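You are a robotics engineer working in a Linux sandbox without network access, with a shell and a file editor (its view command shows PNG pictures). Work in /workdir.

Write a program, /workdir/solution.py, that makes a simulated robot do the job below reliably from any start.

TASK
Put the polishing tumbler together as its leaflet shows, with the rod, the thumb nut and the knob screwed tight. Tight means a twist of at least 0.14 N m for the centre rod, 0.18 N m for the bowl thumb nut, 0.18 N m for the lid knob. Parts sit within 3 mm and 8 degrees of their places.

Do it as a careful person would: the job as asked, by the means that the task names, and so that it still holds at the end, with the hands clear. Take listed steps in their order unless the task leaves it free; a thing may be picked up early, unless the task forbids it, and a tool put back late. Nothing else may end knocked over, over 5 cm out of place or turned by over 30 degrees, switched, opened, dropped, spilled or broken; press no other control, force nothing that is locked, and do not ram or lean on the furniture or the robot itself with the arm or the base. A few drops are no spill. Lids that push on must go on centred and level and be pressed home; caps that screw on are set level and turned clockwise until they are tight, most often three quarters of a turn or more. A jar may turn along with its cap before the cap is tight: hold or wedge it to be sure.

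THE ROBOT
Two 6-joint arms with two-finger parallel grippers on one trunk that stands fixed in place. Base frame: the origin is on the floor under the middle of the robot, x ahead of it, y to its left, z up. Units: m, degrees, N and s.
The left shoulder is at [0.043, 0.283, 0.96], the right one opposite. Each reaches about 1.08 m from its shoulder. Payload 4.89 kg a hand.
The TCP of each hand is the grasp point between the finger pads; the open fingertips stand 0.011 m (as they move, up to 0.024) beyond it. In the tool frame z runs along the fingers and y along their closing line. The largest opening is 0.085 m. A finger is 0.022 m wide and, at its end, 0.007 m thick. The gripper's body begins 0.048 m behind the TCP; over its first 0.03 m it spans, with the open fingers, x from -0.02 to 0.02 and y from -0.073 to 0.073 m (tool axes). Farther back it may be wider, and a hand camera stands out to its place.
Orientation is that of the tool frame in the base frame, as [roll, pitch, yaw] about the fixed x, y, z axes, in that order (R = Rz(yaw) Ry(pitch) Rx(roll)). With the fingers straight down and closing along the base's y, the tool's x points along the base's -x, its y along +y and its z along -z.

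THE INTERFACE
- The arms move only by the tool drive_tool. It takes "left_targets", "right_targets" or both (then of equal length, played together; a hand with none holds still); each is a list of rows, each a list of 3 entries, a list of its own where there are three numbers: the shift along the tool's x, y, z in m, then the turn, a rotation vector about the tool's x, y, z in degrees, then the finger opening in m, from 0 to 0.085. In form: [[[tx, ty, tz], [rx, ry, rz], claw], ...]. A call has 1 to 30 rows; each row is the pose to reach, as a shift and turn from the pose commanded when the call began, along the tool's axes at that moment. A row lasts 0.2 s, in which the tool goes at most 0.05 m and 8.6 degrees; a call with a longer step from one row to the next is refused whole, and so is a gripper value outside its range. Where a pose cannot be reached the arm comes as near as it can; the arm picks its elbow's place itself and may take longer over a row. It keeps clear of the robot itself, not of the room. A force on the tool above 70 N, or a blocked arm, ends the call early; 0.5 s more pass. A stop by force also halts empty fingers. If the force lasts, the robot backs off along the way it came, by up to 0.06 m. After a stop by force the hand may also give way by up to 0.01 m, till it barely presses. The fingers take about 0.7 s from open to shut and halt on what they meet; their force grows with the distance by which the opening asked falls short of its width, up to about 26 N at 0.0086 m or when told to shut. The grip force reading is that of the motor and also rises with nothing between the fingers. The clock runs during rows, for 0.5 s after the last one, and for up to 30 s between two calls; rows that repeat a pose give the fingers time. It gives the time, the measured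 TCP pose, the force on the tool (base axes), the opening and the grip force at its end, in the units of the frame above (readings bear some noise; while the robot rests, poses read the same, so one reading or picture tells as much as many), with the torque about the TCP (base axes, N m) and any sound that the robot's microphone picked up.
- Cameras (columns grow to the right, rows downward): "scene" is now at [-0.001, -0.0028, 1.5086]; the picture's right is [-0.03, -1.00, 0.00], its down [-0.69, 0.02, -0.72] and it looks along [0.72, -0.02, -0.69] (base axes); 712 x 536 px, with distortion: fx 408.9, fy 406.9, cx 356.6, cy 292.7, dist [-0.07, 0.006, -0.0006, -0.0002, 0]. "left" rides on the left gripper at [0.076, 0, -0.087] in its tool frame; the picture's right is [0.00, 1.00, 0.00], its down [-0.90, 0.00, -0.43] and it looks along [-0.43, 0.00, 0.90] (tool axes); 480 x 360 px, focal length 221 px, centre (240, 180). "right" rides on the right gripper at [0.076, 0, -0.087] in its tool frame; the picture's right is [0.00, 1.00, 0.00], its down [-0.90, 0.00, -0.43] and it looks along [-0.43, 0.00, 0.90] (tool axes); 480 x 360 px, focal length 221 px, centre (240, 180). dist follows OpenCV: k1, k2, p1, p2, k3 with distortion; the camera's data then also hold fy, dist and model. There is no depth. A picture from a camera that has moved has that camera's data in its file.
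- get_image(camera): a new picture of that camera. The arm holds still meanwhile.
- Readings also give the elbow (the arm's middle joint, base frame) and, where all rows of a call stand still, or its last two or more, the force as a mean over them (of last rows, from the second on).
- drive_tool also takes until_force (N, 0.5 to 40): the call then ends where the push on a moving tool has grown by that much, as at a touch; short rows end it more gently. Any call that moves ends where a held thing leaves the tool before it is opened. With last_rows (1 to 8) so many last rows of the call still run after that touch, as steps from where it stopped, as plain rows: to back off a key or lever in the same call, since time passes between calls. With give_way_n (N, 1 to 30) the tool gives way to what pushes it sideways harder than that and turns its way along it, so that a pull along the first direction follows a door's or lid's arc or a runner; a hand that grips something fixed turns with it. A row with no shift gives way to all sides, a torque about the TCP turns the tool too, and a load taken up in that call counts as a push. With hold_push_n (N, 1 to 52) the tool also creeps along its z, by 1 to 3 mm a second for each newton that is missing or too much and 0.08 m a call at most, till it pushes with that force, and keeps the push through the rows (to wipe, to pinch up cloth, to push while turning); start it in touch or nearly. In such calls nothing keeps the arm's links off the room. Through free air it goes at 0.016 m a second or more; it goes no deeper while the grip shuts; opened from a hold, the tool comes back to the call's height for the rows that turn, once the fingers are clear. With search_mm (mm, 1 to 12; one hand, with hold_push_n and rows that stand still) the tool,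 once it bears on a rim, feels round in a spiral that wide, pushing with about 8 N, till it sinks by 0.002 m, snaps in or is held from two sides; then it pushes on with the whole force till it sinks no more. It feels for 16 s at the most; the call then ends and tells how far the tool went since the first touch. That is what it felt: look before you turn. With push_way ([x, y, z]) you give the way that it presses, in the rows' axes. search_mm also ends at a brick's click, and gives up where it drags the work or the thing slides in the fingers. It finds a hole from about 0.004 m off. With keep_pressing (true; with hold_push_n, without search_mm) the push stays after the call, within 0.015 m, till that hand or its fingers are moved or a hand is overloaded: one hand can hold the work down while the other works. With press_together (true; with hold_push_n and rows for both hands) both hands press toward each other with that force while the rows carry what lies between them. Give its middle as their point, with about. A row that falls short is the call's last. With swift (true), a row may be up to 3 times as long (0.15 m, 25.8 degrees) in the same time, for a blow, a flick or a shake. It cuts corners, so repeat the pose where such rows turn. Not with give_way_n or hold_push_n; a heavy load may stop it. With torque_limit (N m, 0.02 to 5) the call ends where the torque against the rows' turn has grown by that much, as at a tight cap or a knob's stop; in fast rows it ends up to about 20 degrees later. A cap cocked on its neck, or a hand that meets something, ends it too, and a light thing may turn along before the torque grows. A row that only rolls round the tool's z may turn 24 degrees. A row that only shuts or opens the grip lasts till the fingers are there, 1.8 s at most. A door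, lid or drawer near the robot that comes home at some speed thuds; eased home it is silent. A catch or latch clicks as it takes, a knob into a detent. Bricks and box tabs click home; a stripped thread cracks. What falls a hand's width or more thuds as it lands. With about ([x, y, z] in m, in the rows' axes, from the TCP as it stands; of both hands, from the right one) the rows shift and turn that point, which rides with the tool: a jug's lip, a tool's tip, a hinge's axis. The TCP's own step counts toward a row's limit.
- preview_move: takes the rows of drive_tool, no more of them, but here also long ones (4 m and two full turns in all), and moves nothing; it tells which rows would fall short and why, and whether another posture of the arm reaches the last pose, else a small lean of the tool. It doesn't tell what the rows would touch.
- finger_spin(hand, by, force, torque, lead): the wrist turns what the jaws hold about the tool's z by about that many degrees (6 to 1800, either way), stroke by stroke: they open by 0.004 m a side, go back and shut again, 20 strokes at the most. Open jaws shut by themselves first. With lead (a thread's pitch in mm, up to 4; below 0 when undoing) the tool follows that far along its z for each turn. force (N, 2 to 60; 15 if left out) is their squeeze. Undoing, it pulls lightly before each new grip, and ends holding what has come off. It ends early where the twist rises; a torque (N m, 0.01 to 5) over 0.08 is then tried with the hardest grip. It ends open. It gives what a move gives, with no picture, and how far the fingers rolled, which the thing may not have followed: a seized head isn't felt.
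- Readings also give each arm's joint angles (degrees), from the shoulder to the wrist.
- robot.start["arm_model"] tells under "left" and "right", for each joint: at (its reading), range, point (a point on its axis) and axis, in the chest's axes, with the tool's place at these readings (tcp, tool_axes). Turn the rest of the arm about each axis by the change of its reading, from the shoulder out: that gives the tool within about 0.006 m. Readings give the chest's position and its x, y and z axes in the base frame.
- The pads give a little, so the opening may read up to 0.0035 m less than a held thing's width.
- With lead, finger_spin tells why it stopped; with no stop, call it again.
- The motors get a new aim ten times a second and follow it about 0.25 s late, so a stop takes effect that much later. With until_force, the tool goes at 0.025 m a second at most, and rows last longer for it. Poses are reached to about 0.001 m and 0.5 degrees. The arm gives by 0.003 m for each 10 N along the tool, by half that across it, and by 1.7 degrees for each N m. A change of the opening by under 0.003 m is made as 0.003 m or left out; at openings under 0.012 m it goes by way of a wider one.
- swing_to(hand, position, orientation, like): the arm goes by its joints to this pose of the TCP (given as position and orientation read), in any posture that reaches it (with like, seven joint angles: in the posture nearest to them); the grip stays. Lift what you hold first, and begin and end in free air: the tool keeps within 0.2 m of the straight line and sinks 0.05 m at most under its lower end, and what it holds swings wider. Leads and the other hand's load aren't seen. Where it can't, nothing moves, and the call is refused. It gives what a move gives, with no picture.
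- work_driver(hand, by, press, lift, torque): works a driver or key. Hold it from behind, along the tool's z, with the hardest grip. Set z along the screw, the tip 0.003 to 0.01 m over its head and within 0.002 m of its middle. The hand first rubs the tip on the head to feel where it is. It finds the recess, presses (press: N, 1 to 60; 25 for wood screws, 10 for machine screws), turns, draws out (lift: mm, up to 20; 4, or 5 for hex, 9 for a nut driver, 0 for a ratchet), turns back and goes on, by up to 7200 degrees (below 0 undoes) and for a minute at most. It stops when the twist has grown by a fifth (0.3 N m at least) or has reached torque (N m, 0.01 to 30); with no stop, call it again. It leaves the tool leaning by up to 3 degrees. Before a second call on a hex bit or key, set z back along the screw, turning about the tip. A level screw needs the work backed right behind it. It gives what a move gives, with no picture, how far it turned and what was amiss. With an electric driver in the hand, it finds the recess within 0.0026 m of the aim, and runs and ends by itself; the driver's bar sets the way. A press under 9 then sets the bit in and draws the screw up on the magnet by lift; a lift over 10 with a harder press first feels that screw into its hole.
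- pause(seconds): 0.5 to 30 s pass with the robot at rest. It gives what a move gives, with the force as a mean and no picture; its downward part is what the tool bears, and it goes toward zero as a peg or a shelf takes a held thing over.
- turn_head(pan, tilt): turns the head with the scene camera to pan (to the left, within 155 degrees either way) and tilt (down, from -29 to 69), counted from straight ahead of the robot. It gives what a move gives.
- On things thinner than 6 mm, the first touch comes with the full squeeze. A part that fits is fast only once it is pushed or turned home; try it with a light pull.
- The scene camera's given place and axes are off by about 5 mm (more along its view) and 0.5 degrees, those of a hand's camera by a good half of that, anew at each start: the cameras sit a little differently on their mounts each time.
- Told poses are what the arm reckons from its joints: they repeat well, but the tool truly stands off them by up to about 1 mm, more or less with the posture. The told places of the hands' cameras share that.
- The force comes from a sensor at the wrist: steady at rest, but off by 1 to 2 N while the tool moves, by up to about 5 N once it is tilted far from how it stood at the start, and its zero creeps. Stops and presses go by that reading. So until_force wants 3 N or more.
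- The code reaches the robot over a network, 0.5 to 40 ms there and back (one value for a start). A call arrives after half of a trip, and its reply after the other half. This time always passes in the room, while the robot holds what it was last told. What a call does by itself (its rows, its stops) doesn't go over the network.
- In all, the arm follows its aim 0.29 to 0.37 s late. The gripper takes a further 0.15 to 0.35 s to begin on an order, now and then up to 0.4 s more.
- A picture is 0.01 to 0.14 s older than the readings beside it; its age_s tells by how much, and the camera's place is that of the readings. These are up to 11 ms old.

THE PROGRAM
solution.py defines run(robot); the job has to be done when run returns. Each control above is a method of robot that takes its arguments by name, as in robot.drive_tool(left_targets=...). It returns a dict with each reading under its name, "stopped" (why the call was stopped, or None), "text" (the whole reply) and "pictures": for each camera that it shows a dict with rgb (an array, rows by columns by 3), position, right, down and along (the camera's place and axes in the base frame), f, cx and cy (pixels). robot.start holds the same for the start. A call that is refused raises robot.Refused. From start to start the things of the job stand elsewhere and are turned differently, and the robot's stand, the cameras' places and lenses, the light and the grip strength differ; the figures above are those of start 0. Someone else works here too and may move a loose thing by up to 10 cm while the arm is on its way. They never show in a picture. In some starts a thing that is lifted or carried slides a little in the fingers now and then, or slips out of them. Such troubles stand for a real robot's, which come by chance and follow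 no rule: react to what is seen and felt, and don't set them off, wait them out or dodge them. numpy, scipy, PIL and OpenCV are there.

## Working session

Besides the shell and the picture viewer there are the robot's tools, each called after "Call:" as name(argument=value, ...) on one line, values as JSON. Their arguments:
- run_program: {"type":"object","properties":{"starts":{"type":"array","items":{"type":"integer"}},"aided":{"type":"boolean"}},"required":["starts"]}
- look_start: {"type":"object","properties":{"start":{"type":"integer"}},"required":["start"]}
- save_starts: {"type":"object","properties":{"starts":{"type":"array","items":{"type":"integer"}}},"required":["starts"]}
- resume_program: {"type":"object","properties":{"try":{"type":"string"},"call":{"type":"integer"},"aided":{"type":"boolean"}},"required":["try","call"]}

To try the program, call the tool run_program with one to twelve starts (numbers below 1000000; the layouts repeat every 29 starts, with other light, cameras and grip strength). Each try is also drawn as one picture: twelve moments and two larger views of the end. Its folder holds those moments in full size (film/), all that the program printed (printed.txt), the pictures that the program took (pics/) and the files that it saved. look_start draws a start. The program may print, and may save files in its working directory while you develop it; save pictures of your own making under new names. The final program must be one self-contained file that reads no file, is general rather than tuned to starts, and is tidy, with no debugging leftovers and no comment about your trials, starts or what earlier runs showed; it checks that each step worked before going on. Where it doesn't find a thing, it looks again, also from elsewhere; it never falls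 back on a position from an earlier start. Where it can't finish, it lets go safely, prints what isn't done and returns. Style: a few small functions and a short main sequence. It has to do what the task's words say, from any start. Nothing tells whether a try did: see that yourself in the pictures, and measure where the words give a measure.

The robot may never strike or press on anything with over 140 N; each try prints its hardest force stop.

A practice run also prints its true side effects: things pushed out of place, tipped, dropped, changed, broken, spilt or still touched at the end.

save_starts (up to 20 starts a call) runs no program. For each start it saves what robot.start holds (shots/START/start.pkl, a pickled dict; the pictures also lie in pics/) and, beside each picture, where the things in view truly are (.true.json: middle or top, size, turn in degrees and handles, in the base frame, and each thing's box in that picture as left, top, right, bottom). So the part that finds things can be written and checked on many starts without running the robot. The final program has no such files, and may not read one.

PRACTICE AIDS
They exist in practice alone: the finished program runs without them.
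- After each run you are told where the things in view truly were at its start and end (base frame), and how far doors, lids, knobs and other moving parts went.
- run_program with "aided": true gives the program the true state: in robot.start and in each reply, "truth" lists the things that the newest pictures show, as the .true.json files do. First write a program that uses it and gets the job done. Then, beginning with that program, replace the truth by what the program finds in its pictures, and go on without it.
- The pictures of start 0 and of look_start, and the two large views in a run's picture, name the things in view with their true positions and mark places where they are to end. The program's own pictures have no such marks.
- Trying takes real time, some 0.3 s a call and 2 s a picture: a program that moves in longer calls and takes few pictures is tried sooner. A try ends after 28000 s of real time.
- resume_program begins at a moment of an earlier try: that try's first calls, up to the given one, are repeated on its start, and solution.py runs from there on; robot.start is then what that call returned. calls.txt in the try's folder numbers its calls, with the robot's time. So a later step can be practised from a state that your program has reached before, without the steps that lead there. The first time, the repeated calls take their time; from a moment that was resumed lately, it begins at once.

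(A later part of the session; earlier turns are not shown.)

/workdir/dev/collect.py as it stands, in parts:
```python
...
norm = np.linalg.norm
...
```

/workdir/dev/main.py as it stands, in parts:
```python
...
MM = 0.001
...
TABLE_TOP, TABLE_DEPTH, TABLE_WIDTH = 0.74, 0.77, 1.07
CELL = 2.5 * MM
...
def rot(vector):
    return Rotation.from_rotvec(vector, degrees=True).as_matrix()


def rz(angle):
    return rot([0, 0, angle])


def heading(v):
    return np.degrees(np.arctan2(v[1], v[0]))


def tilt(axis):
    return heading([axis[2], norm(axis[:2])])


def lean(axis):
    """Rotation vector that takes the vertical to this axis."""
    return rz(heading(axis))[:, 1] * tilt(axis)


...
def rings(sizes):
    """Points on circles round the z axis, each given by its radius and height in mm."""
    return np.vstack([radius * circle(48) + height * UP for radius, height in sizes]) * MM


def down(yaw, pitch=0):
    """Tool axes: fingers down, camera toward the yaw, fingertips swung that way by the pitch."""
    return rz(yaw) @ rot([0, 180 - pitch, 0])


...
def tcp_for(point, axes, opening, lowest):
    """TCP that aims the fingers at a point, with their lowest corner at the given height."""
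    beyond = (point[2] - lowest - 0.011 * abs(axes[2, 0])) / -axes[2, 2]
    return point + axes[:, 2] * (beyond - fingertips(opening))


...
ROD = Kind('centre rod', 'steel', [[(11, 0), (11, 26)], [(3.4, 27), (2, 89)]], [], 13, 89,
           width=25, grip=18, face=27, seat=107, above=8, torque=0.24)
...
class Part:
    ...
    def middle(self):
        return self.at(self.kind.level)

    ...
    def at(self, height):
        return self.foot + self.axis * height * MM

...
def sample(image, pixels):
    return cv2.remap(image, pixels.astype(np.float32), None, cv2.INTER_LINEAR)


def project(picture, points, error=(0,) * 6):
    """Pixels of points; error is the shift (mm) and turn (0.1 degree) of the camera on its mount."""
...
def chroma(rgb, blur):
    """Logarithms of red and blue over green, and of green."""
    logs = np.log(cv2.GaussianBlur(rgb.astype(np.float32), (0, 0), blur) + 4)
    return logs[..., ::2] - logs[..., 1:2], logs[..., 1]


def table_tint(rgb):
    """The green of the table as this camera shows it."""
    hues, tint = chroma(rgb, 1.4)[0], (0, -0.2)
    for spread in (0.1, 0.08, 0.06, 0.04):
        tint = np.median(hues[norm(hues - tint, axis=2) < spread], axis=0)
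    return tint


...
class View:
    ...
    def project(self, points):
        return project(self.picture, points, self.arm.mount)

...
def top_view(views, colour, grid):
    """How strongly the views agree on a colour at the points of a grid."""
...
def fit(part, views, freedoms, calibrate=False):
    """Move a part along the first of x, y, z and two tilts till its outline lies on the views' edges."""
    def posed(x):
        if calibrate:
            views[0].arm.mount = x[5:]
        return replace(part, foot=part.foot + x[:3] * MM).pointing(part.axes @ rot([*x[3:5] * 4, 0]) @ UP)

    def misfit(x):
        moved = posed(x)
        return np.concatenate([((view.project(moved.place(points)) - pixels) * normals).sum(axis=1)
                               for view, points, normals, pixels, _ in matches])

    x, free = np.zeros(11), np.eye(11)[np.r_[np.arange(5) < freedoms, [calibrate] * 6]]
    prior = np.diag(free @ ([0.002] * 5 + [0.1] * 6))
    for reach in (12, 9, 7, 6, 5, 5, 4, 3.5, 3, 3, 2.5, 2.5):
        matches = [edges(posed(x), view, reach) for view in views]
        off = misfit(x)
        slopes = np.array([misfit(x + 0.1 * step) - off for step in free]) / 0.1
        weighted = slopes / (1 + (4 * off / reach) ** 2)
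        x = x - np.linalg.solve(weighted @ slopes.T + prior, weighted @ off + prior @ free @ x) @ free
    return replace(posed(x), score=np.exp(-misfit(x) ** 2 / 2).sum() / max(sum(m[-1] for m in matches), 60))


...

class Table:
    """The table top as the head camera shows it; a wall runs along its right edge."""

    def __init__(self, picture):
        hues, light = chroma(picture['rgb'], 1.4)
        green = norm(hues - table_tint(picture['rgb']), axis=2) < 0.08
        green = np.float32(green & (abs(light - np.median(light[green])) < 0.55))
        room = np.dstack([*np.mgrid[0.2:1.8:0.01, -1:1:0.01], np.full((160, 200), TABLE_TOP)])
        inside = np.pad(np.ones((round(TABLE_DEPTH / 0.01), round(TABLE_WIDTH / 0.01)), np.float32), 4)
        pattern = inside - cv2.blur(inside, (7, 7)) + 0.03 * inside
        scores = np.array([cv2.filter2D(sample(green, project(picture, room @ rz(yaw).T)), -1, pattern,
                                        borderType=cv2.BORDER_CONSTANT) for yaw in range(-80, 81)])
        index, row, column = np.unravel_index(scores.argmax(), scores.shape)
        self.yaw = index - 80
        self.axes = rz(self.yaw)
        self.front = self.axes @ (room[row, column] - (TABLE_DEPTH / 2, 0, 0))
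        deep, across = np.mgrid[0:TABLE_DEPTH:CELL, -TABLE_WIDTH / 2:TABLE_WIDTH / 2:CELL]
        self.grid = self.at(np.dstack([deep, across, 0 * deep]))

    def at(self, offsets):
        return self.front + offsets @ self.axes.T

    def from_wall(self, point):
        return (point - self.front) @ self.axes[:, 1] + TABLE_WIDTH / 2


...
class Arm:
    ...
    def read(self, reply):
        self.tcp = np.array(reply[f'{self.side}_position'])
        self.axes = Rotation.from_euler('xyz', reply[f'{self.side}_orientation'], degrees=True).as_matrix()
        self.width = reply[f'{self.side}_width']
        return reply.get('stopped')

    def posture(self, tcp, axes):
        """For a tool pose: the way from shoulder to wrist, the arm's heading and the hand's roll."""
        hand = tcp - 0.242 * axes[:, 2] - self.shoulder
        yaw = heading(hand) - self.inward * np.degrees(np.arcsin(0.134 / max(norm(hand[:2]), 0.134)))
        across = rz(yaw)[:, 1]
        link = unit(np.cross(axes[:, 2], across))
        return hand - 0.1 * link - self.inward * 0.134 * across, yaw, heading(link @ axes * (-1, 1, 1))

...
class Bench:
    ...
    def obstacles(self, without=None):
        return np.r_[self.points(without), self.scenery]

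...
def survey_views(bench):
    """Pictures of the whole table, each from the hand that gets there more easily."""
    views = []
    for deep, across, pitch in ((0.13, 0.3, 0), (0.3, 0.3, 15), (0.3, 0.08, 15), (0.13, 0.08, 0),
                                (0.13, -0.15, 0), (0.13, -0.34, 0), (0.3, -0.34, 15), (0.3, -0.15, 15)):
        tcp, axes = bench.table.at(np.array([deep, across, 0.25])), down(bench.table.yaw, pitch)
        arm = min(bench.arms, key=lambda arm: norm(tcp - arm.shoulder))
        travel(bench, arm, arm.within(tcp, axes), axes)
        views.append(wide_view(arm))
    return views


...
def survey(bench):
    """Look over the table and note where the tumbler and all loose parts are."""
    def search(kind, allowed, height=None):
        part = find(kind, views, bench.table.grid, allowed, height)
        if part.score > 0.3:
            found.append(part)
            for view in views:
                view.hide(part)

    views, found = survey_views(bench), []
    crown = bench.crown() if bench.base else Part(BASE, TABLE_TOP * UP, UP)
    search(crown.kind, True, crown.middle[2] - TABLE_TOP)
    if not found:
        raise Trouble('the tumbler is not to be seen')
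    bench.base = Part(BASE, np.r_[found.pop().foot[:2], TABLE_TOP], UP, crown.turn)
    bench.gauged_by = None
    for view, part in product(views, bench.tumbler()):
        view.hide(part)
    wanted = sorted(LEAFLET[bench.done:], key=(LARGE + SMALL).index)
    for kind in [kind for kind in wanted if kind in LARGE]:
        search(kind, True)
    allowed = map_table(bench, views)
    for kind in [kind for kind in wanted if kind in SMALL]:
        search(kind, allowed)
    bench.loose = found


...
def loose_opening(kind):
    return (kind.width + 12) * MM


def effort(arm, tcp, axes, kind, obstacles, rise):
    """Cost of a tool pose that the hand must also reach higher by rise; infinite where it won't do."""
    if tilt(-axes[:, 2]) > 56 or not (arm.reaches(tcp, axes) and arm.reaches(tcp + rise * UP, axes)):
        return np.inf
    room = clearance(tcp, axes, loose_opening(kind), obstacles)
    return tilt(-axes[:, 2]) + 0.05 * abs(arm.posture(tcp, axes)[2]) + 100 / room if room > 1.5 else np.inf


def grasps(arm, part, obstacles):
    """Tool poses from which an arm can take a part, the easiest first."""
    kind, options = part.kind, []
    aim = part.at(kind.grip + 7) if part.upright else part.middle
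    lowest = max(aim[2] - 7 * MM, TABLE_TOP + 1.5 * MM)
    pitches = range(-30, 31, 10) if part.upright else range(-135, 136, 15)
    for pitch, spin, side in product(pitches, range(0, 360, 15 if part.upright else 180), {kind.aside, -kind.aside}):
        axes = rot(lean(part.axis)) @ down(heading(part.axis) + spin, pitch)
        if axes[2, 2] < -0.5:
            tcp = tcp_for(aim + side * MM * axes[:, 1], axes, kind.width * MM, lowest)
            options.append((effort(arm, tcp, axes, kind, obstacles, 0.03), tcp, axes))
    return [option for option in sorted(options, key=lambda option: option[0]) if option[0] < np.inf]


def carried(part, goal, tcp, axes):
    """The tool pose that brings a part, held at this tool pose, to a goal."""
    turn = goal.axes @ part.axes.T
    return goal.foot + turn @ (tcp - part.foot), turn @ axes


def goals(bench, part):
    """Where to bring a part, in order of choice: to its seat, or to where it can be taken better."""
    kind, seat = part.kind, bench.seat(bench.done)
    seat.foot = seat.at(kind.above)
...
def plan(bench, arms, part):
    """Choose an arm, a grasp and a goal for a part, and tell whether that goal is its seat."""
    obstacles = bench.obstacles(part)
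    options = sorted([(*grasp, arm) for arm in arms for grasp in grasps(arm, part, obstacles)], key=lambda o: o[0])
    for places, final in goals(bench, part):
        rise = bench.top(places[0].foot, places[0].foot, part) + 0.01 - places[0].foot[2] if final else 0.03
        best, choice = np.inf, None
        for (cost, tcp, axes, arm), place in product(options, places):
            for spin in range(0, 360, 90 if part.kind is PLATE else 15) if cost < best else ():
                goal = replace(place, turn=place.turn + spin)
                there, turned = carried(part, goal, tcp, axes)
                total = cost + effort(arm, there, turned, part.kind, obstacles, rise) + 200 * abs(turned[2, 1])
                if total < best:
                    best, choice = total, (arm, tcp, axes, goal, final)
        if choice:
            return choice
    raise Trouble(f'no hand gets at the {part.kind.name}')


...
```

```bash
    axes = next((frame for frame in frames if arm.reaches(face - 0.06 * frame[:, 2], frame)), arm.axes)
    touch = tcp_for(face, axes, gap, face[2] - 3 * MM * abs(axes[2, 0]))
    arm.opening = gap
    arm.move(np.r_[touch[:2], max(arm.tcp[2], touch[2] + 0.014)], axes)
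    arm.creep(touch - 8 * MM * UP, step=1.5 * MM)
    return (arm.tcp[2] - touch[2]) / MM


def draw_near(bench):
    """Slide the empty base toward the arm that turns the screws, if it is beyond that arm's reach."""
    base = bench.base
    screws = [part for part in bench.loose if part.kind.torque]
    arm = min(bench.arms, key=lambda arm: sum(norm(part.foot - arm.shoulder) for part in [base, *screws]))
    gauge(bench, arm)
    axes = down(heading(base.foot - arm.shoulder))
    way = arm.within(base.at(250), axes) - base.at(250)
    if norm(way) > MM:
        arm.opening = 0.012
        travel(bench, arm, base.at(90), axes)
        if arm.creep(base.at(60)):
            raise Trouble('the fingers missed the hole of the base')
        arm.creep(arm.tcp + way + unit(way) * 13 * MM, force=30, step=3 * MM)
        arm.move(base.at(60) + way, axes)
        base.foot = base.foot + way
        gauge(bench, arm)


def handle(bench):
    """Move the next part once; tell whether it is now fitted."""
    kind = LEAFLET[bench.done]
    parts = [part for part in bench.loose if part.kind is kind]
    if not parts:
        raise Trouble(f'the {kind.name} is not to be seen')
    part = max(parts, key=lambda part: part.upright + part.score)
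    arm, *_, final = plan(bench, bench.arms, part)
    if final and bench.gauged_by is not arm:
        gauge(bench, arm)
    inspect(bench, arm, part)
    arm, tcp, axes, goal, final = plan(bench, [arm], part)
    if final and bench.gauged_by is not arm:
        return False
    tcp, axes = carried(part, goal, *pick(bench, arm, part, tcp, axes))
    if final:
        insert(bench, arm, part, tcp, axes)
    else:
        lower(bench, arm, part, tcp, axes, 0.02)
    let_go(arm, kind)
    part.foot, part.axis, part.turn = goal.foot, goal.axis, goal.turn
    if final and kind.torque:
        screw(arm, bench.seat(bench.done))
    back_off(arm, kind)
    if final:
        if abs(feel(arm, bench.seat(bench.done))) > 2.5:
            raise Trouble(f'the {kind.name} does not sit at its height')
        bench.loose.remove(part)
        bench.done += 1
        if kind is PLATE or bench.done == LEAFLET.index(PLATE):
            bench.gauged_by = None
    return final


def free_hands(bench):
    """Set down what a hand still holds, let go, and lift the hands clear."""
    for arm in bench.arms:
        if arm.opening == 0:
            if arm.width > 3 * MM:
                arm.creep(np.r_[arm.tcp[:2], TABLE_TOP])
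            arm.fingers(min(arm.width + 12 * MM, WIDE_OPEN))
        park(bench, arm)


def do_step(bench):
    """Fit the next part of the leaflet, looking anew after each trouble; tell whether it worked."""
    lost = bench.base is None
    for _ in range(ATTEMPTS):
        try:
            if lost:
                free_hands(bench)
                survey(bench)
                if bench.done == 0:
                    draw_near(bench)
                lost = False
            if handle(bench):
                return True
        except Trouble as trouble:
            print(f'{LEAFLET[bench.done].name}: {trouble}')
            lost = True
    return False


def run(robot):
    bench = Bench(robot)
    for _ in LEAFLET:
        if not do_step(bench):
            print('Not fitted:', ', '.join(kind.name for kind in LEAFLET[bench.done:]))
            break
    free_hands(bench)
EOF
cat > dev/debug.py <<'EOF'


# ================================================================ DEBUG LAYER
import pickle as _pk, time as _time, traceback as _tb
np.set_printoptions(suppress=True, linewidth=220, precision=1)
_D = {'clock': 0, 'truth': [], 'pics': [], 'sum': [], 't0': _time.time()}
_TN = {'base': 'tumbler base', 'spring': 'coil spring', 'motor plate': 'motor plate', 'cushion': 'rubber cushion', 'centre rod': 'centre rod', 'bowl': 'tumbler bowl', 'thumb nut': 'bowl thumb nut', 'lid': 'tumbler lid', 'washer': 'lid washer', 'knob': 'lid knob'}
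def _log(*a): print('[%4.0f #%d]' % (_D['clock'], _D.get('n', 0)), *a)
def _err(part):
    c = part.at(part.kind.height / 2)
    T = [t for t in _D['truth'] or [] if t['name'] == _TN[part.kind.name]]
    s = '%s at %s tilt %.0f hd %.0f turn %.1f sc %.2f' % (part.kind.name, (part.foot - TABLE_TOP * UP) * 1000, tilt(part.axis), heading(part.axis), part.turn, part.score)
    if T:
        t = min(T, key=lambda t: norm(c - t['centre']))
        s += ' | ERR %s tilt %s turn %.0f' % ((c - t['centre']) * 1000, t['tilt'], (t['yaw'] + 45) % 90)
    return s
class _Robot:
    def __init__(s, r): s.r = r; s.start = r.start; s.Refused = r.Refused
    def __getattr__(s, name):
        def call(**kw):
            r = getattr(s.r, name)(**kw); _D['n'] = _D.get('n', 0) + 1
            _D['clock'] = r.get('clock', _D['clock'])
            if name == 'get_image':
                _D['truth'] = r.get('truth'); p = r['pictures'][kw['camera']]
                _D['pics'].append({**{k: v for k, v in p.items() if k != 'rgb'}, 'png': cv2.imencode('.png', p['rgb'])[1], 'n': _D['n'], 'side': kw['camera'], 'truth': r.get('truth'), 'tag': _D.get('tag')})
                return r
            std = ('clock', 'left_', 'right_', 'chest', 'head', 'left joints', 'right joints', 'stops so far')
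            extra = ' | '.join(l.split('; the commanded')[0] for l in r['text'].split('\n') if not l.startswith(std)).replace('the force on the tool changed by as much as was asked', 'touch')
            side = kw.get('hand') or ('left' if 'left_targets' in kw else 'right')
            if extra or norm(r[side + '_contact_force']) > 7:
                _log('     ', side[0], name, [k for k in kw if 'targets' not in k], (np.array(r[side + '_position']) - TABLE_TOP * UP) * 1000, 'F', r[side + '_contact_force'], 'w %.1f' % (r[side + '_width'] * 1000), extra)
            return r
        return call
def _wrap(name, before=None, after=None):
    f = globals()[name]
    def g(*a, **k):
        if before: before(*a, **k)
        try: r = f(*a, **k)
        except Trouble as e:
            if name in ('handle', 'survey', 'draw_near', 'free_hands'): _log('TROUBLE', e); _D['sum'].append('T%d@%d:%s' % (a[0].done, _D['n'], str(e)[:70]))
            raise
        if after: after(r, *a, **k)
        return r
    globals()[name] = g
def _tag(b, what): _D['tag'] = (what, _pk.dumps({'done': b.done, 'mount': {a.side: a.mount for a in b.arms}, 'tint': {a.side: a.tint for a in b.arms}, 'base': b.base and (b.base.foot, b.base.turn), 'loose': [(p.kind.name, p.foot, p.axis, p.turn) for p in b.loose]}))
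_wrap('survey', lambda b: _tag(b, 'survey'), lambda r, b: [_log('  survey', _err(p).split(' | ')[0]) for p in [b.base] + b.loose])
_wrap('gauge', lambda b, a: _tag(b, 'gauge'), lambda r, b, a: _log('gauge', a.side, _err(b.crown()), 'mount', a.mount))
_wrap('inspect', lambda b, a, p: _tag(b, 'inspect %d' % b.loose.index(p)), lambda r, b, a, p: _log('inspect', a.side, _err(p)))
_wrap('pick', lambda b, a, p, t, x: _log('  pick tool tilt %.0f roll %.0f room %.0f' % (tilt(-x[:, 2]), a.posture(t, x)[2], clearance(t, x, loose_opening(p.kind), b.obstacles(p)))), lambda r, b, a, p, t, x: (_D.update(hold=(replace(p), *r)), _log('  gripped w %.1f off' % (a.width * 1000), (a.tcp - t) @ x * 1000)))
def _inhand(r, b, a, tcp, axes, load=None):
    if load is not None and _D['aided']:
        _D['tag'] = ('hand', None); a.robot.get_image(camera=a.side); p, t, x = _D['hold']; R = a.axes @ x.T
        _log('  in hand', _err(replace(p, foot=a.tcp + R @ (p.foot - t), axis=R @ p.axis, turn=(p.turn + heading(R[:, 0])) % 90)), 'tool tilt %.0f yaw %.0f w %.1f' % (tilt(-axes[:, 2]), heading(axes[:, 1]) - 90, a.width * 1000))
_wrap('travel', None, _inhand)
_wrap('lower', None, lambda r, b, a, p, t, *_: _log('  lowered', (a.tcp - t) * 1000))
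_wrap('insert', None, lambda r, b, a, p, t, *_: _log('  inserted', (a.tcp - t) * 1000))
def _felt(r, a, seat):
    _log('  FELT %s %.1f' % (seat.kind.name, r)); _D['sum'].append('%s %.1f' % (seat.kind.name[-4:], r))
    if _D['aided']: _D['tag'] = ('felt', None); a.robot.get_image(camera=a.side); _log('  seat', _err(seat))
_wrap('feel', None, _felt)
_run = run
def run(robot):
    _D['aided'] = 'truth' in robot.start
    try: _run(_Robot(robot))
    except Exception: _tb.print_exc(); print(_tb.format_exc()); _D['sum'].append('EXC')
    _pk.dump({'start': {k: v for k, v in robot.start.items()}, 'pics': _D['pics']}, open('log.pkl', 'wb'))
    print(' ' * 3000)
    print('SUM t=%.0f real=%.0f' % (_D['clock'], _time.time() - _D['t0']), '; '.join(_D['sum']))
EOF
cat > dev/t8.py <<'EOF'
import sys,pickle,time; sys.path.insert(0,'dev')
from main import *
import main
from PIL import Image
np.set_printoptions(suppress=True,linewidth=220,precision=1)
for s in range(16):
    t=Table(pickle.load(open(f'shots/{s}/start.pkl','rb'))['pictures']['scene']); print(s,t.yaw,t.front*1000,end=' | ')
print()
class R: start=pickle.load(open('shots/0/start.pkl','rb'))
ims=[]
TN={'base': 'tumbler base', 'spring': 'coil spring', 'motor plate': 'motor plate', 'cushion': 'rubber cushion', 'centre rod': 'centre rod', 'bowl': 'tumbler bowl', 'thumb nut': 'bowl thumb nut', 'lid': 'tumbler lid', 'washer': 'lid washer', 'knob': 'lid knob'}
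for s in (29,31,32,4,34,36,37,42):
    D=pickle.load(open(f'runs/009_start{s}/views.pkl','rb')); R.start['pictures']=D['scene']['pictures']; t0=time.time()
    b=Bench(R); A={a.side:a for a in b.arms}
    for p in D['survey'][::-1]: A[p['side']].tint=table_tint(p['rgb'])
    main.survey_views=lambda b:[View(p,A[p['side']]) for p in D['survey']]
    survey(b); T=[t for t,_ in D['close']]; t1=time.time()
    print(s,'%.0fs'%(t1-t0),' | '.join('%s %.2f e%.0f t%.0f'%(p.kind.name[-4:],p.score,1000*min(norm(p.at(p.kind.height/2)-t['centre']) for t in T if t['name']==TN[p.kind.name]),tilt(p.axis)) for p in b.loose))
    im=np.zeros((480,480,3),np.uint8)
    for P,c in ((b.spots,(0,160,0)),(b.scenery,(200,200,200)),(b.points(),(255,128,0))):
        for p in P: cv2.circle(im,(int((0.6-p[1])*330),int((1.5-p[0])*330)),1,c,-1)
    ims.append(im)
    out=[]
    for side,(t,P) in D['cal'].items():
        k=CUSHION if 'cush' in t['name'] else LID
        fit(Part(k,np.r_[t['centre'][:2],t['foot_top_z'][0]],UP),[View(p,A[side]) for p in P],3,True)
    for t,P in D['close']:
        for k in (BASE,PLATE):
            if t['name']==TN[k.name]:
                W=[View(p,A[p['side']]) for p in P]; f=fit(Part(k,np.r_[t['centre'][:2],t['foot_top_z'][0]],UP),W,2)
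                out.append('%s %.1f'%(k.name,(post_turn(f,W)-t['yaw'])%90-45))
    a=b.arms[1]; way=a.within(b.base.at(250),down(heading(b.base.foot-a.shoulder)))-b.base.at(250); b.base.foot+=way; out.append('drag %.0f'%(norm(way)*1000)); t1=time.time()
    for i,k in enumerate(LEAFLET):
        b.done=i; p=max([p for p in b.loose if p.kind is k],key=lambda p:p.upright+p.score); o=k.name[-4:]
        for _ in range(4):
            arm,tcp,axes,goal,final=plan(b,b.arms,p); o+=' %s%.0f>%.0f'%(arm.side[0],tilt(-axes[:,2]),tilt(-carried(p,goal,tcp,axes)[1][:,2]))
            p.foot,p.axis=goal.foot,goal.axis
            if final: break
        b.loose.remove(p); out.append(o)
    print('    ',' | '.join(out),'%.0fs'%(time.time()-t1))
Image.fromarray(np.vstack([np.hstack(ims[:4]),np.hstack(ims[4:])])).save('pics/m.png')
EOF
time python3 dev/t8.py
```

```text
0 0 [665. -40. 740.] | 1 0 [625. -90. 740.] | 2 -45 [ 406.6 -392.4  740. ] | 3 1 [625.6 -29.1 740. ] | 4 -44 [ 462.5 -363.2  740. ] | 5 0 [625. -40. 740.] | 6 1 [576.1 -60.  740. ] | 7 0 [635. -60. 740.] | 8 0 [ 575. -100.  740.] | 9 0 [565. -70. 740.] | 10 0 [575. -40. 740.] | 11 -1 [624.2 -50.9 740. ] | 12 0 [ 565. -100.  740.] | 13 0 [ 615. -120.  740.] | 14 0 [615. -50. 740.] | 15 0 [635. -50. 740.] | 
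29 11s bowl 0.55 e4 t0 | late 0.94 e2 t0 | lid 0.88 e3 t0 | hion 0.91 e3 t0 | sher 0.86 e2 t0 |  nut 0.81 e4 t0 | knob 0.84 e2 t0 |  rod 0.41 e17 t74 | ring 0.72 e4 t97 | ring 0.78 e3 t83 | ring 0.68 e3 t0 | ring 0.75 e3 t0Traceback (most recent call last):
  File "/workdir/dev/t8.py", line 36, in <module>
    arm,tcp,axes,goal,final=plan(b,b.arms,p); o+=' %s%.0f>%.0f'%(arm.side[0],tilt(-axes[:,2]),tilt(-carried(p,goal,tcp,axes)[1][:,2]))
                            ~~~~^^^^^^^^^^^^
  File "/workdir/dev/main.py", line 716, in plan
    raise Trouble(f'no hand gets at the {part.kind.name}')
main.Trouble: no hand gets at the centre rod

real	0m35.323s
user	0m35.379s
sys	0m0.344s
```

```bash
cd /workdir && python3 - <<'EOF'
s=open('dev/main.py').read()
a=s.index('class Table:'); b=s.index('    def at(self, offsets):')
s=s[:a]+'''class Table:
    """The table top; a wall runs along its right edge."""

    def __init__(self, picture):
        hues, light = chroma(picture['rgb'], 1.4)
        green = norm(hues - table_tint(picture['rgb']), axis=2) < 0.08
        green = np.float32(green & (abs(light - np.median(light[green])) < 0.55))
        self.locate(lambda grid: sample(green, project(picture, grid)), np.arange(-80, 81))

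    def locate(self, green, yaws):
        """Lay the table's rectangle over what a function of a grid shows as green."""
        room = np.dstack([*np.mgrid[0.2:1.8:0.01, -1:1:0.01], np.full((160, 200), TABLE_TOP)])
        inside = np.pad(np.ones((round(TABLE_DEPTH / 0.01), round(TABLE_WIDTH / 0.01)), np.float32), 4)
        pattern = 1.03 * inside - cv2.blur(inside, (7, 7))
        scores = np.array([cv2.filter2D(green(room @ rz(yaw).T), -1, pattern, borderType=cv2.BORDER_CONSTANT)
                           for yaw in yaws])
        index, row, column = np.unravel_index(scores.argmax(), scores.shape)
        self.yaw = yaws[index]
        self.axes = rz(self.yaw)
        self.front = self.axes @ (room[row, column] - (TABLE_DEPTH / 2, 0, 0))
        deep, across = np.mgrid[0:TABLE_DEPTH:CELL, -TABLE_WIDTH / 2:TABLE_WIDTH / 2:CELL]
        self.grid = self.at(np.dstack([deep, across, 0 * deep]))

'''+s[b:]
s=s.replace("(0.13, -0.15, 0), (0.13, -0.34, 0), (0.3, -0.34, 15), (0.3, -0.15, 15)","(0.13, -0.13, 0), (0.13, -0.31, 0), (0.33, -0.31, 15), (0.33, -0.13, 15)")
s=s.replace("    views, found = survey_views(bench), []\n","    views, found = survey_views(bench), []\n    bench.table.locate(lambda grid: top_view(views, 'green', grid), bench.table.yaw + np.arange(-3, 3.1, 0.5))\n")
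s=s.replace("[0.002] * 5 + [0.1] * 6","[0.01, 0.01, 0.2, 2, 2] + [0.1] * 6")
open('dev/main.py','w').write(s)
s=open('dev/t8.py').read()
s=s.replace("for s in range(16):","for s in range(0):").replace("print(s,'%.0fs'%(t1-t0),","print(s,b.table.yaw,b.table.front[:2]*1000,'%.0fs'%(t1-t0),")
s=s.replace("            arm,tcp,axes,goal,final=plan(b,b.arms,p); o+=","""            try: arm,tcp,axes,goal,final=plan(b,b.arms,p)
            except Trouble: o+=' NONE %d'%len(grasps(b.arms[1],p,b.obstacles(p))); break
            o+=""")
open('dev/t8.py','w').write(s)
EOF
time python3 dev/t8.py
```

```text
29 -0.5 [674.5 -55.9] 11s bowl 0.55 e4 t0 | late 0.94 e2 t0 | lid 0.87 e3 t0 | hion 0.91 e3 t0 | sher 0.86 e2 t0 |  nut 0.81 e4 t0 | knob 0.84 e2 t0 |  rod 0.44 e3 t90 | ring 0.69 e4 t91 | ring 0.75 e4 t88 | ring 0.68 e3 t0 | ring 0.75 e3 t0
     motor plate -0.2 | base 0.0 | base 0.2 | drag 38 | ring l10>10 | ring l0>0 | ring l43>45 | ring l46>45 | late l10>10 | hion l0>0 r30>30 |  rod NONE 0 | bowl r10>10 |  nut r0>0 | lid r0>0 | sher r0>0 r0>0 | knob r0>0 17s
31 -45.0 [ 413.7 -399.5] 10s bowl 0.55 e7 t0 | late 0.86 e6 t0 | lid 0.80 e4 t0 | hion 0.89 e5 t0 | sher 0.93 e4 t0 |  nut 0.72 e5 t0 | knob 0.87 e5 t0 |  rod 0.50 e10 t85 | ring 0.63 e4 t0 | ring 0.63 e6 t0 | ring 0.64 e4 t0 | ring 0.56 e4 t90
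     motor plate 0.8 | base 1.0 | base 0.8 | drag 0 | ring r0>0 | ring r0>0 | ring r0>0 | ring r45>45 | late r0>0 | hion r0>0 r30>30 |  rod NONE 0 | bowl r0>0 |  nut r0>0 | lid r0>0 | sher r10>10 r0>0 | knob r0>0 18s
32 0.0 [625. -60.] 9s bowl 0.57 e3 t0 | late 0.89 e1 t0 | lid 0.78 e2 t0 | hion 0.91 e1 t0 | sher 0.95 e2 t0 |  nut 0.79 e3 t31 | knob 0.91 e2 t0 | ring 0.55 e535 t90 | ring 0.77 e2 t0 | ring 0.73 e2 t0 | ring 0.67 e2 t0Traceback (most recent call last):
  File "/workdir/dev/t8.py", line 34, in <module>
    b.done=i; p=max([p for p in b.loose if p.kind is k],key=lambda p:p.upright+p.score); o=k.name[-4:]
                ~~~^^^^^^^^^^^^^^^^^^^^^^^^^^^^^^^^^^^^^^^^^^^^^^^^^^^^^^^^^^^^^^^^^^^^
ValueError: max() iterable argument is empty

real	1m17.257s
user	1m17.537s
sys	0m0.580s
```

View /workdir/pics/m.png

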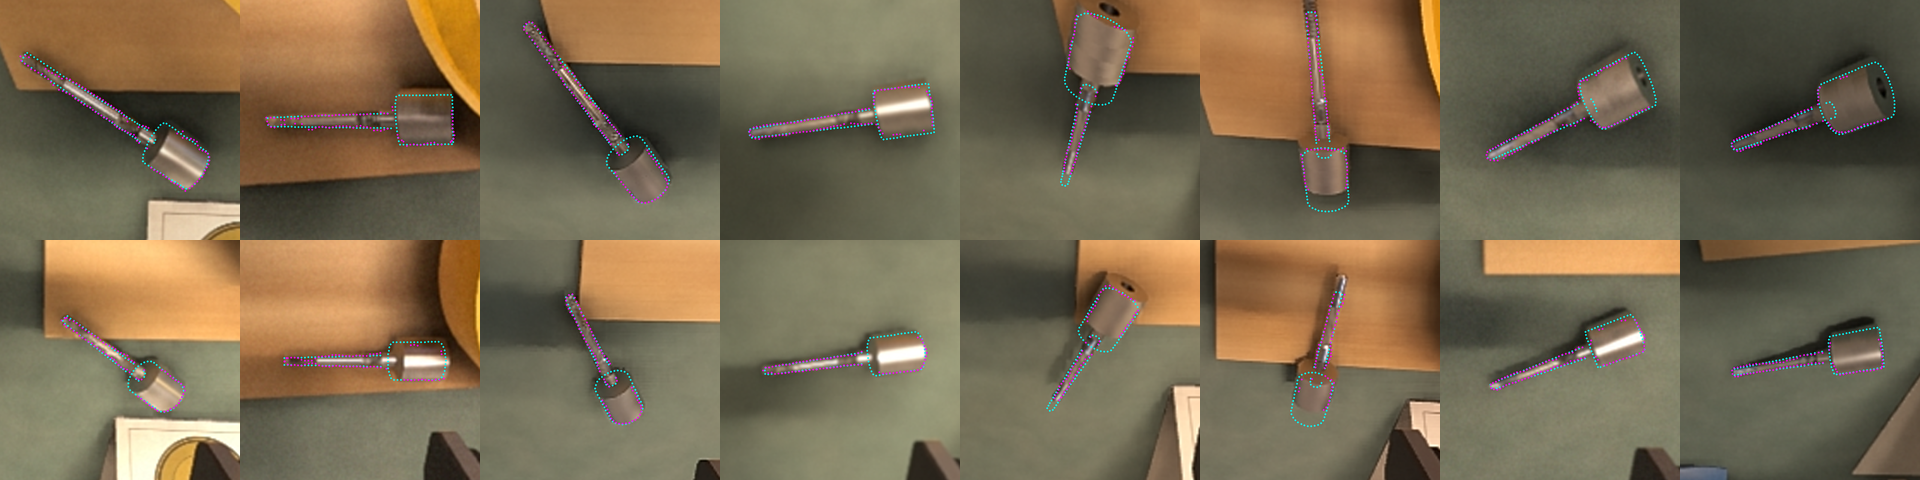

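```bash
cd /workdir && python3 - <<'EOF'
s=open('dev/main.py').read()
a=s.index('def grasps('); b=s.index('def carried(')
s=s[:a]+'''def grasps(arm, part, obstacles):
    """Cost and tool pose of each way in which an arm can take a part."""
    kind = part.kind
    if part.upright:
        floor = TABLE_TOP
        ways = product(range(-30, 31, 10), range(0, 360, 15), [kind.grip + 7], {kind.aside, -kind.aside})
    else:
        floor = max(part.middle[2] - kind.width / 2 * MM, TABLE_TOP)
        spins = np.add.outer([0, 180], range(-24, 25, 8)).ravel()
        ways = product(range(-135, 136, 15), spins, [kind.level, 22] if kind is ROD else [kind.level], [0])
    for pitch, spin, height, aside in ways:
        axes = rot(lean(part.axis)) @ down(heading(part.axis) + spin, pitch)
        aim = part.at(height) + aside * MM * axes[:, 1]
        skew = abs(axes[2, 1])
        lowest = max(aim[2] - 7 * MM, floor + 1.2 * MM + skew * (loose_opening(kind) / 2 + 5 * MM))
        if axes[2, 2] < -0.5 and lowest < aim[2] - 1.5 * MM:
            tcp = tcp_for(aim, axes, kind.width * MM, lowest)
            cost = effort(arm, tcp, axes, kind, obstacles, 0.03) + 100 * skew + height
            if cost < np.inf:
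                yield cost, tcp, axes


'''+s[b:]
s=s.replace("""        best, choice = np.inf, None
""","""        around = obstacles[norm((obstacles - places[0].foot)[:, :2], axis=1) > 0.025]
        best, choice = np.inf, None
""").replace("effort(arm, there, turned, part.kind, obstacles, rise) + 200 * abs(turned[2, 1])","effort(arm, there, turned, part.kind, around, rise)")
s=s.replace(" + 100 * skew + height"," + height").replace("""    return tilt(-axes[:, 2]) + 0.05 * abs(arm.posture(tcp, axes)[2]) + 100 / room if room > 1.5 else np.inf
""","""    if room < 1.5:
        return np.inf
    return tilt(-axes[:, 2]) + 100 * abs(axes[2, 1]) + 0.05 * abs(arm.posture(tcp, axes)[2]) + 100 / room
""")
s=s.replace("if part.score > 0.3:","if part.score > 0.2:")
open('dev/main.py','w').write(s)
s=open('dev/t8.py').read()
s=s.replace("len(grasps(b.arms[1],p,b.obstacles(p)))","len(list(grasps(b.arms[1],p,b.obstacles(p))))").replace("        b.done=i; p=max","        if not any(p.kind is k for p in b.loose): continue\n        b.done=i; p=max")
open('dev/t8.py','w').write(s)
EOF
time python3 dev/t8.py
```

```text
29 -0.5 [674.5 -55.9] 11s bowl 0.55 e4 t0 | late 0.94 e2 t0 | lid 0.87 e3 t0 | hion 0.91 e3 t0 | sher 0.86 e2 t0 |  nut 0.81 e4 t0 | knob 0.84 e2 t0 |  rod 0.44 e3 t90 | ring 0.69 e4 t91 | ring 0.75 e4 t88 | ring 0.68 e3 t0 | ring 0.75 e3 t0
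     motor plate -0.2 | base 0.0 | base 0.2 | drag 38 | ring l10>10 | ring l0>0 | ring l43>45 | ring l46>45 | late l10>10 | hion l0>0 |  rod NONE 0 | bowl r10>10 |  nut r0>0 | lid r0>0 | sher r0>0 | knob r0>0 3s
31 -45.0 [ 413.7 -399.5] 10s bowl 0.55 e7 t0 | late 0.86 e6 t0 | lid 0.80 e4 t0 | hion 0.89 e5 t0 | sher 0.93 e4 t0 |  nut 0.72 e5 t0 | knob 0.87 e5 t0 |  rod 0.50 e10 t85 | ring 0.63 e4 t0 | ring 0.63 e6 t0 | ring 0.64 e4 t0 | ring 0.56 e4 t90
     motor plate 0.8 | base 1.0 | base 0.8 | drag 0 | ring r0>0 | ring r0>0 | ring r0>0 | ring r45>45 | late r0>0 | hion r0>0 |  rod NONE 10 | bowl r0>0 |  nut r0>0 | lid r0>0 | sher r10>10 | knob r0>0 4s
32 0.0 [625. -60.] 9s bowl 0.57 e3 t0 | late 0.89 e1 t0 | lid 0.78 e2 t0 | hion 0.91 e1 t0 | sher 0.95 e2 t0 |  nut 0.79 e3 t31 | knob 0.91 e2 t0 | ring 0.55 e535 t90 | ring 0.77 e2 t0 | ring 0.73 e2 t0 | ring 0.67 e2 t0
     motor plate 0.0 | base 0.5 | base 0.8 | drag 31 | ring l10>10 | ring l0>0 | ring r0>0 | ring r22>16 r45>45 | late l10>10 | hion l30>30 | bowl r10>10 |  nut r14>45 r0>0 | lid r0>0 | sher r0>0 | knob r0>0 5s
4 -45.5 [ 438.7 -375.1] 11s bowl 0.51 e3 t0 | late 0.92 e4 t0 | lid 0.82 e3 t0 | hion 0.92 e4 t0 | sher 0.85 e2 t0 |  nut 0.79 e2 t0 | knob 0.82 e3 t31 |  rod 0.42 e3 t91 | ring 0.59 e6 t0 | ring 0.55 e4 t0 | ring 0.72 e4 t0 | ring 0.46 e4 t0
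     motor plate -0.8 | base -0.8 | base -0.8 | drag 0 | ring r0>0 | ring r0>0 | ring r0>0 | ring r0>0 | late r0>0 | hion r0>0 |  rod r1>5 l45>45 r0>0 | bowl r0>0 |  nut r0>0 | lid r0>0 | sher r10>10 | knob r31>0 r0>0 5s
34 0.0 [625. -60.] 10s bowl 0.55 e4 t0 | late 0.90 e3 t0 | lid 0.77 e2 t0 | sher 0.83 e2 t0 |  nut 0.86 e2 t0 | knob 0.78 e3 t31 |  rod 0.20 e650 t0 | ring 0.72 e2 t0 | ring 0.66 e2 t88 | ring 0.43 e498 t0 | ring 0.70 e1 t0
     motor plate 0.0 | base -0.5 | base -0.2 | drag 3 | ring l10>10 | ring r0>0 | ring r10>10 | ring l44>45 | late l20>20 |  rod r0>0 | bowl r10>10 |  nut r0>0 | lid r0>0 | sher r0>0 | knob r14>45 r0>0 4s
36 0.0 [625. -60.] 10s bowl 0.60 e2 t0 | late 0.86 e2 t0 | lid 0.68 e2 t0 | hion 0.91 e2 t0 | sher 0.90 e2 t0 |  nut 0.74 e3 t0 | knob 0.67 e2 t31 |  rod 0.32 e453 t91 | ring 0.70 e3 t0 | ring 0.60 e4 t0 | ring 0.65 e3 t0 | ring 0.69 e4 t0
     motor plate -0.5 | base -0.8 | base 0.2 | drag 35 | ring l10>10 | ring l0>0 | ring l0>0 | ring r0>0 | late l0>0 | hion l0>0 |  rod NONE 0 | bowl r10>10 |  nut r0>0 | lid r0>0 | sher r0>0 | knob r14>45 r0>0 4s
37 -1.0 [ 573.2 -110. ] 10s bowl 0.59 e4 t0 | late 0.76 e2 t0 | lid 0.65 e0 t0 | hion 0.88 e3 t0 | sher 0.97 e3 t0 |  nut 0.74 e5 t31 | knob 0.82 e7 t31 |  rod 0.46 e5 t89 | ring 0.77 e3 t0 | ring 0.53 e3 t88 | ring 0.64 e3 t88 | ring 0.60 e4 t0
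     motor plate 0.0 | base 0.8 | base 0.5 | drag 0 | ring r0>0 | ring r10>10 | ring r43>45 | ring l43>45 | late l10>10 | hion r0>0 |  rod r16>15 r45>45 r0>0 | bowl r0>0 |  nut r31>0 r0>0 | lid r0>0 | sher r0>0 | knob r31>0 r0>0 7s
42 0.0 [ 615. -110.] 10s bowl 0.61 e7 t0 | late 0.90 e2 t0 | lid 0.73 e7 t0 | hion 0.91 e2 t0 | sher 0.93 e5 t0 |  nut 0.74 e6 t0 | knob 0.73 e6 t0 |  rod 0.20 e498 t92 | ring 0.69 e4 t89 | ring 0.62 e5 t0 | ring 0.53 e3 t0 | ring 0.31 e153 t91
     motor plate 0.0 | base -0.2 | base 0.0 | drag 22 | ring r10>10 | ring r0>0 | ring l44>45 | ring NONE 0 | late l10>10 | hion r0>0 |  rod r47>45 r0>0 | bowl r10>10 |  nut r0>0 | lid r0>0 | sher r0>0 | knob r0>0 4s
real	2m1.320s
user	2m2.250s
sys	0m1.100s
```

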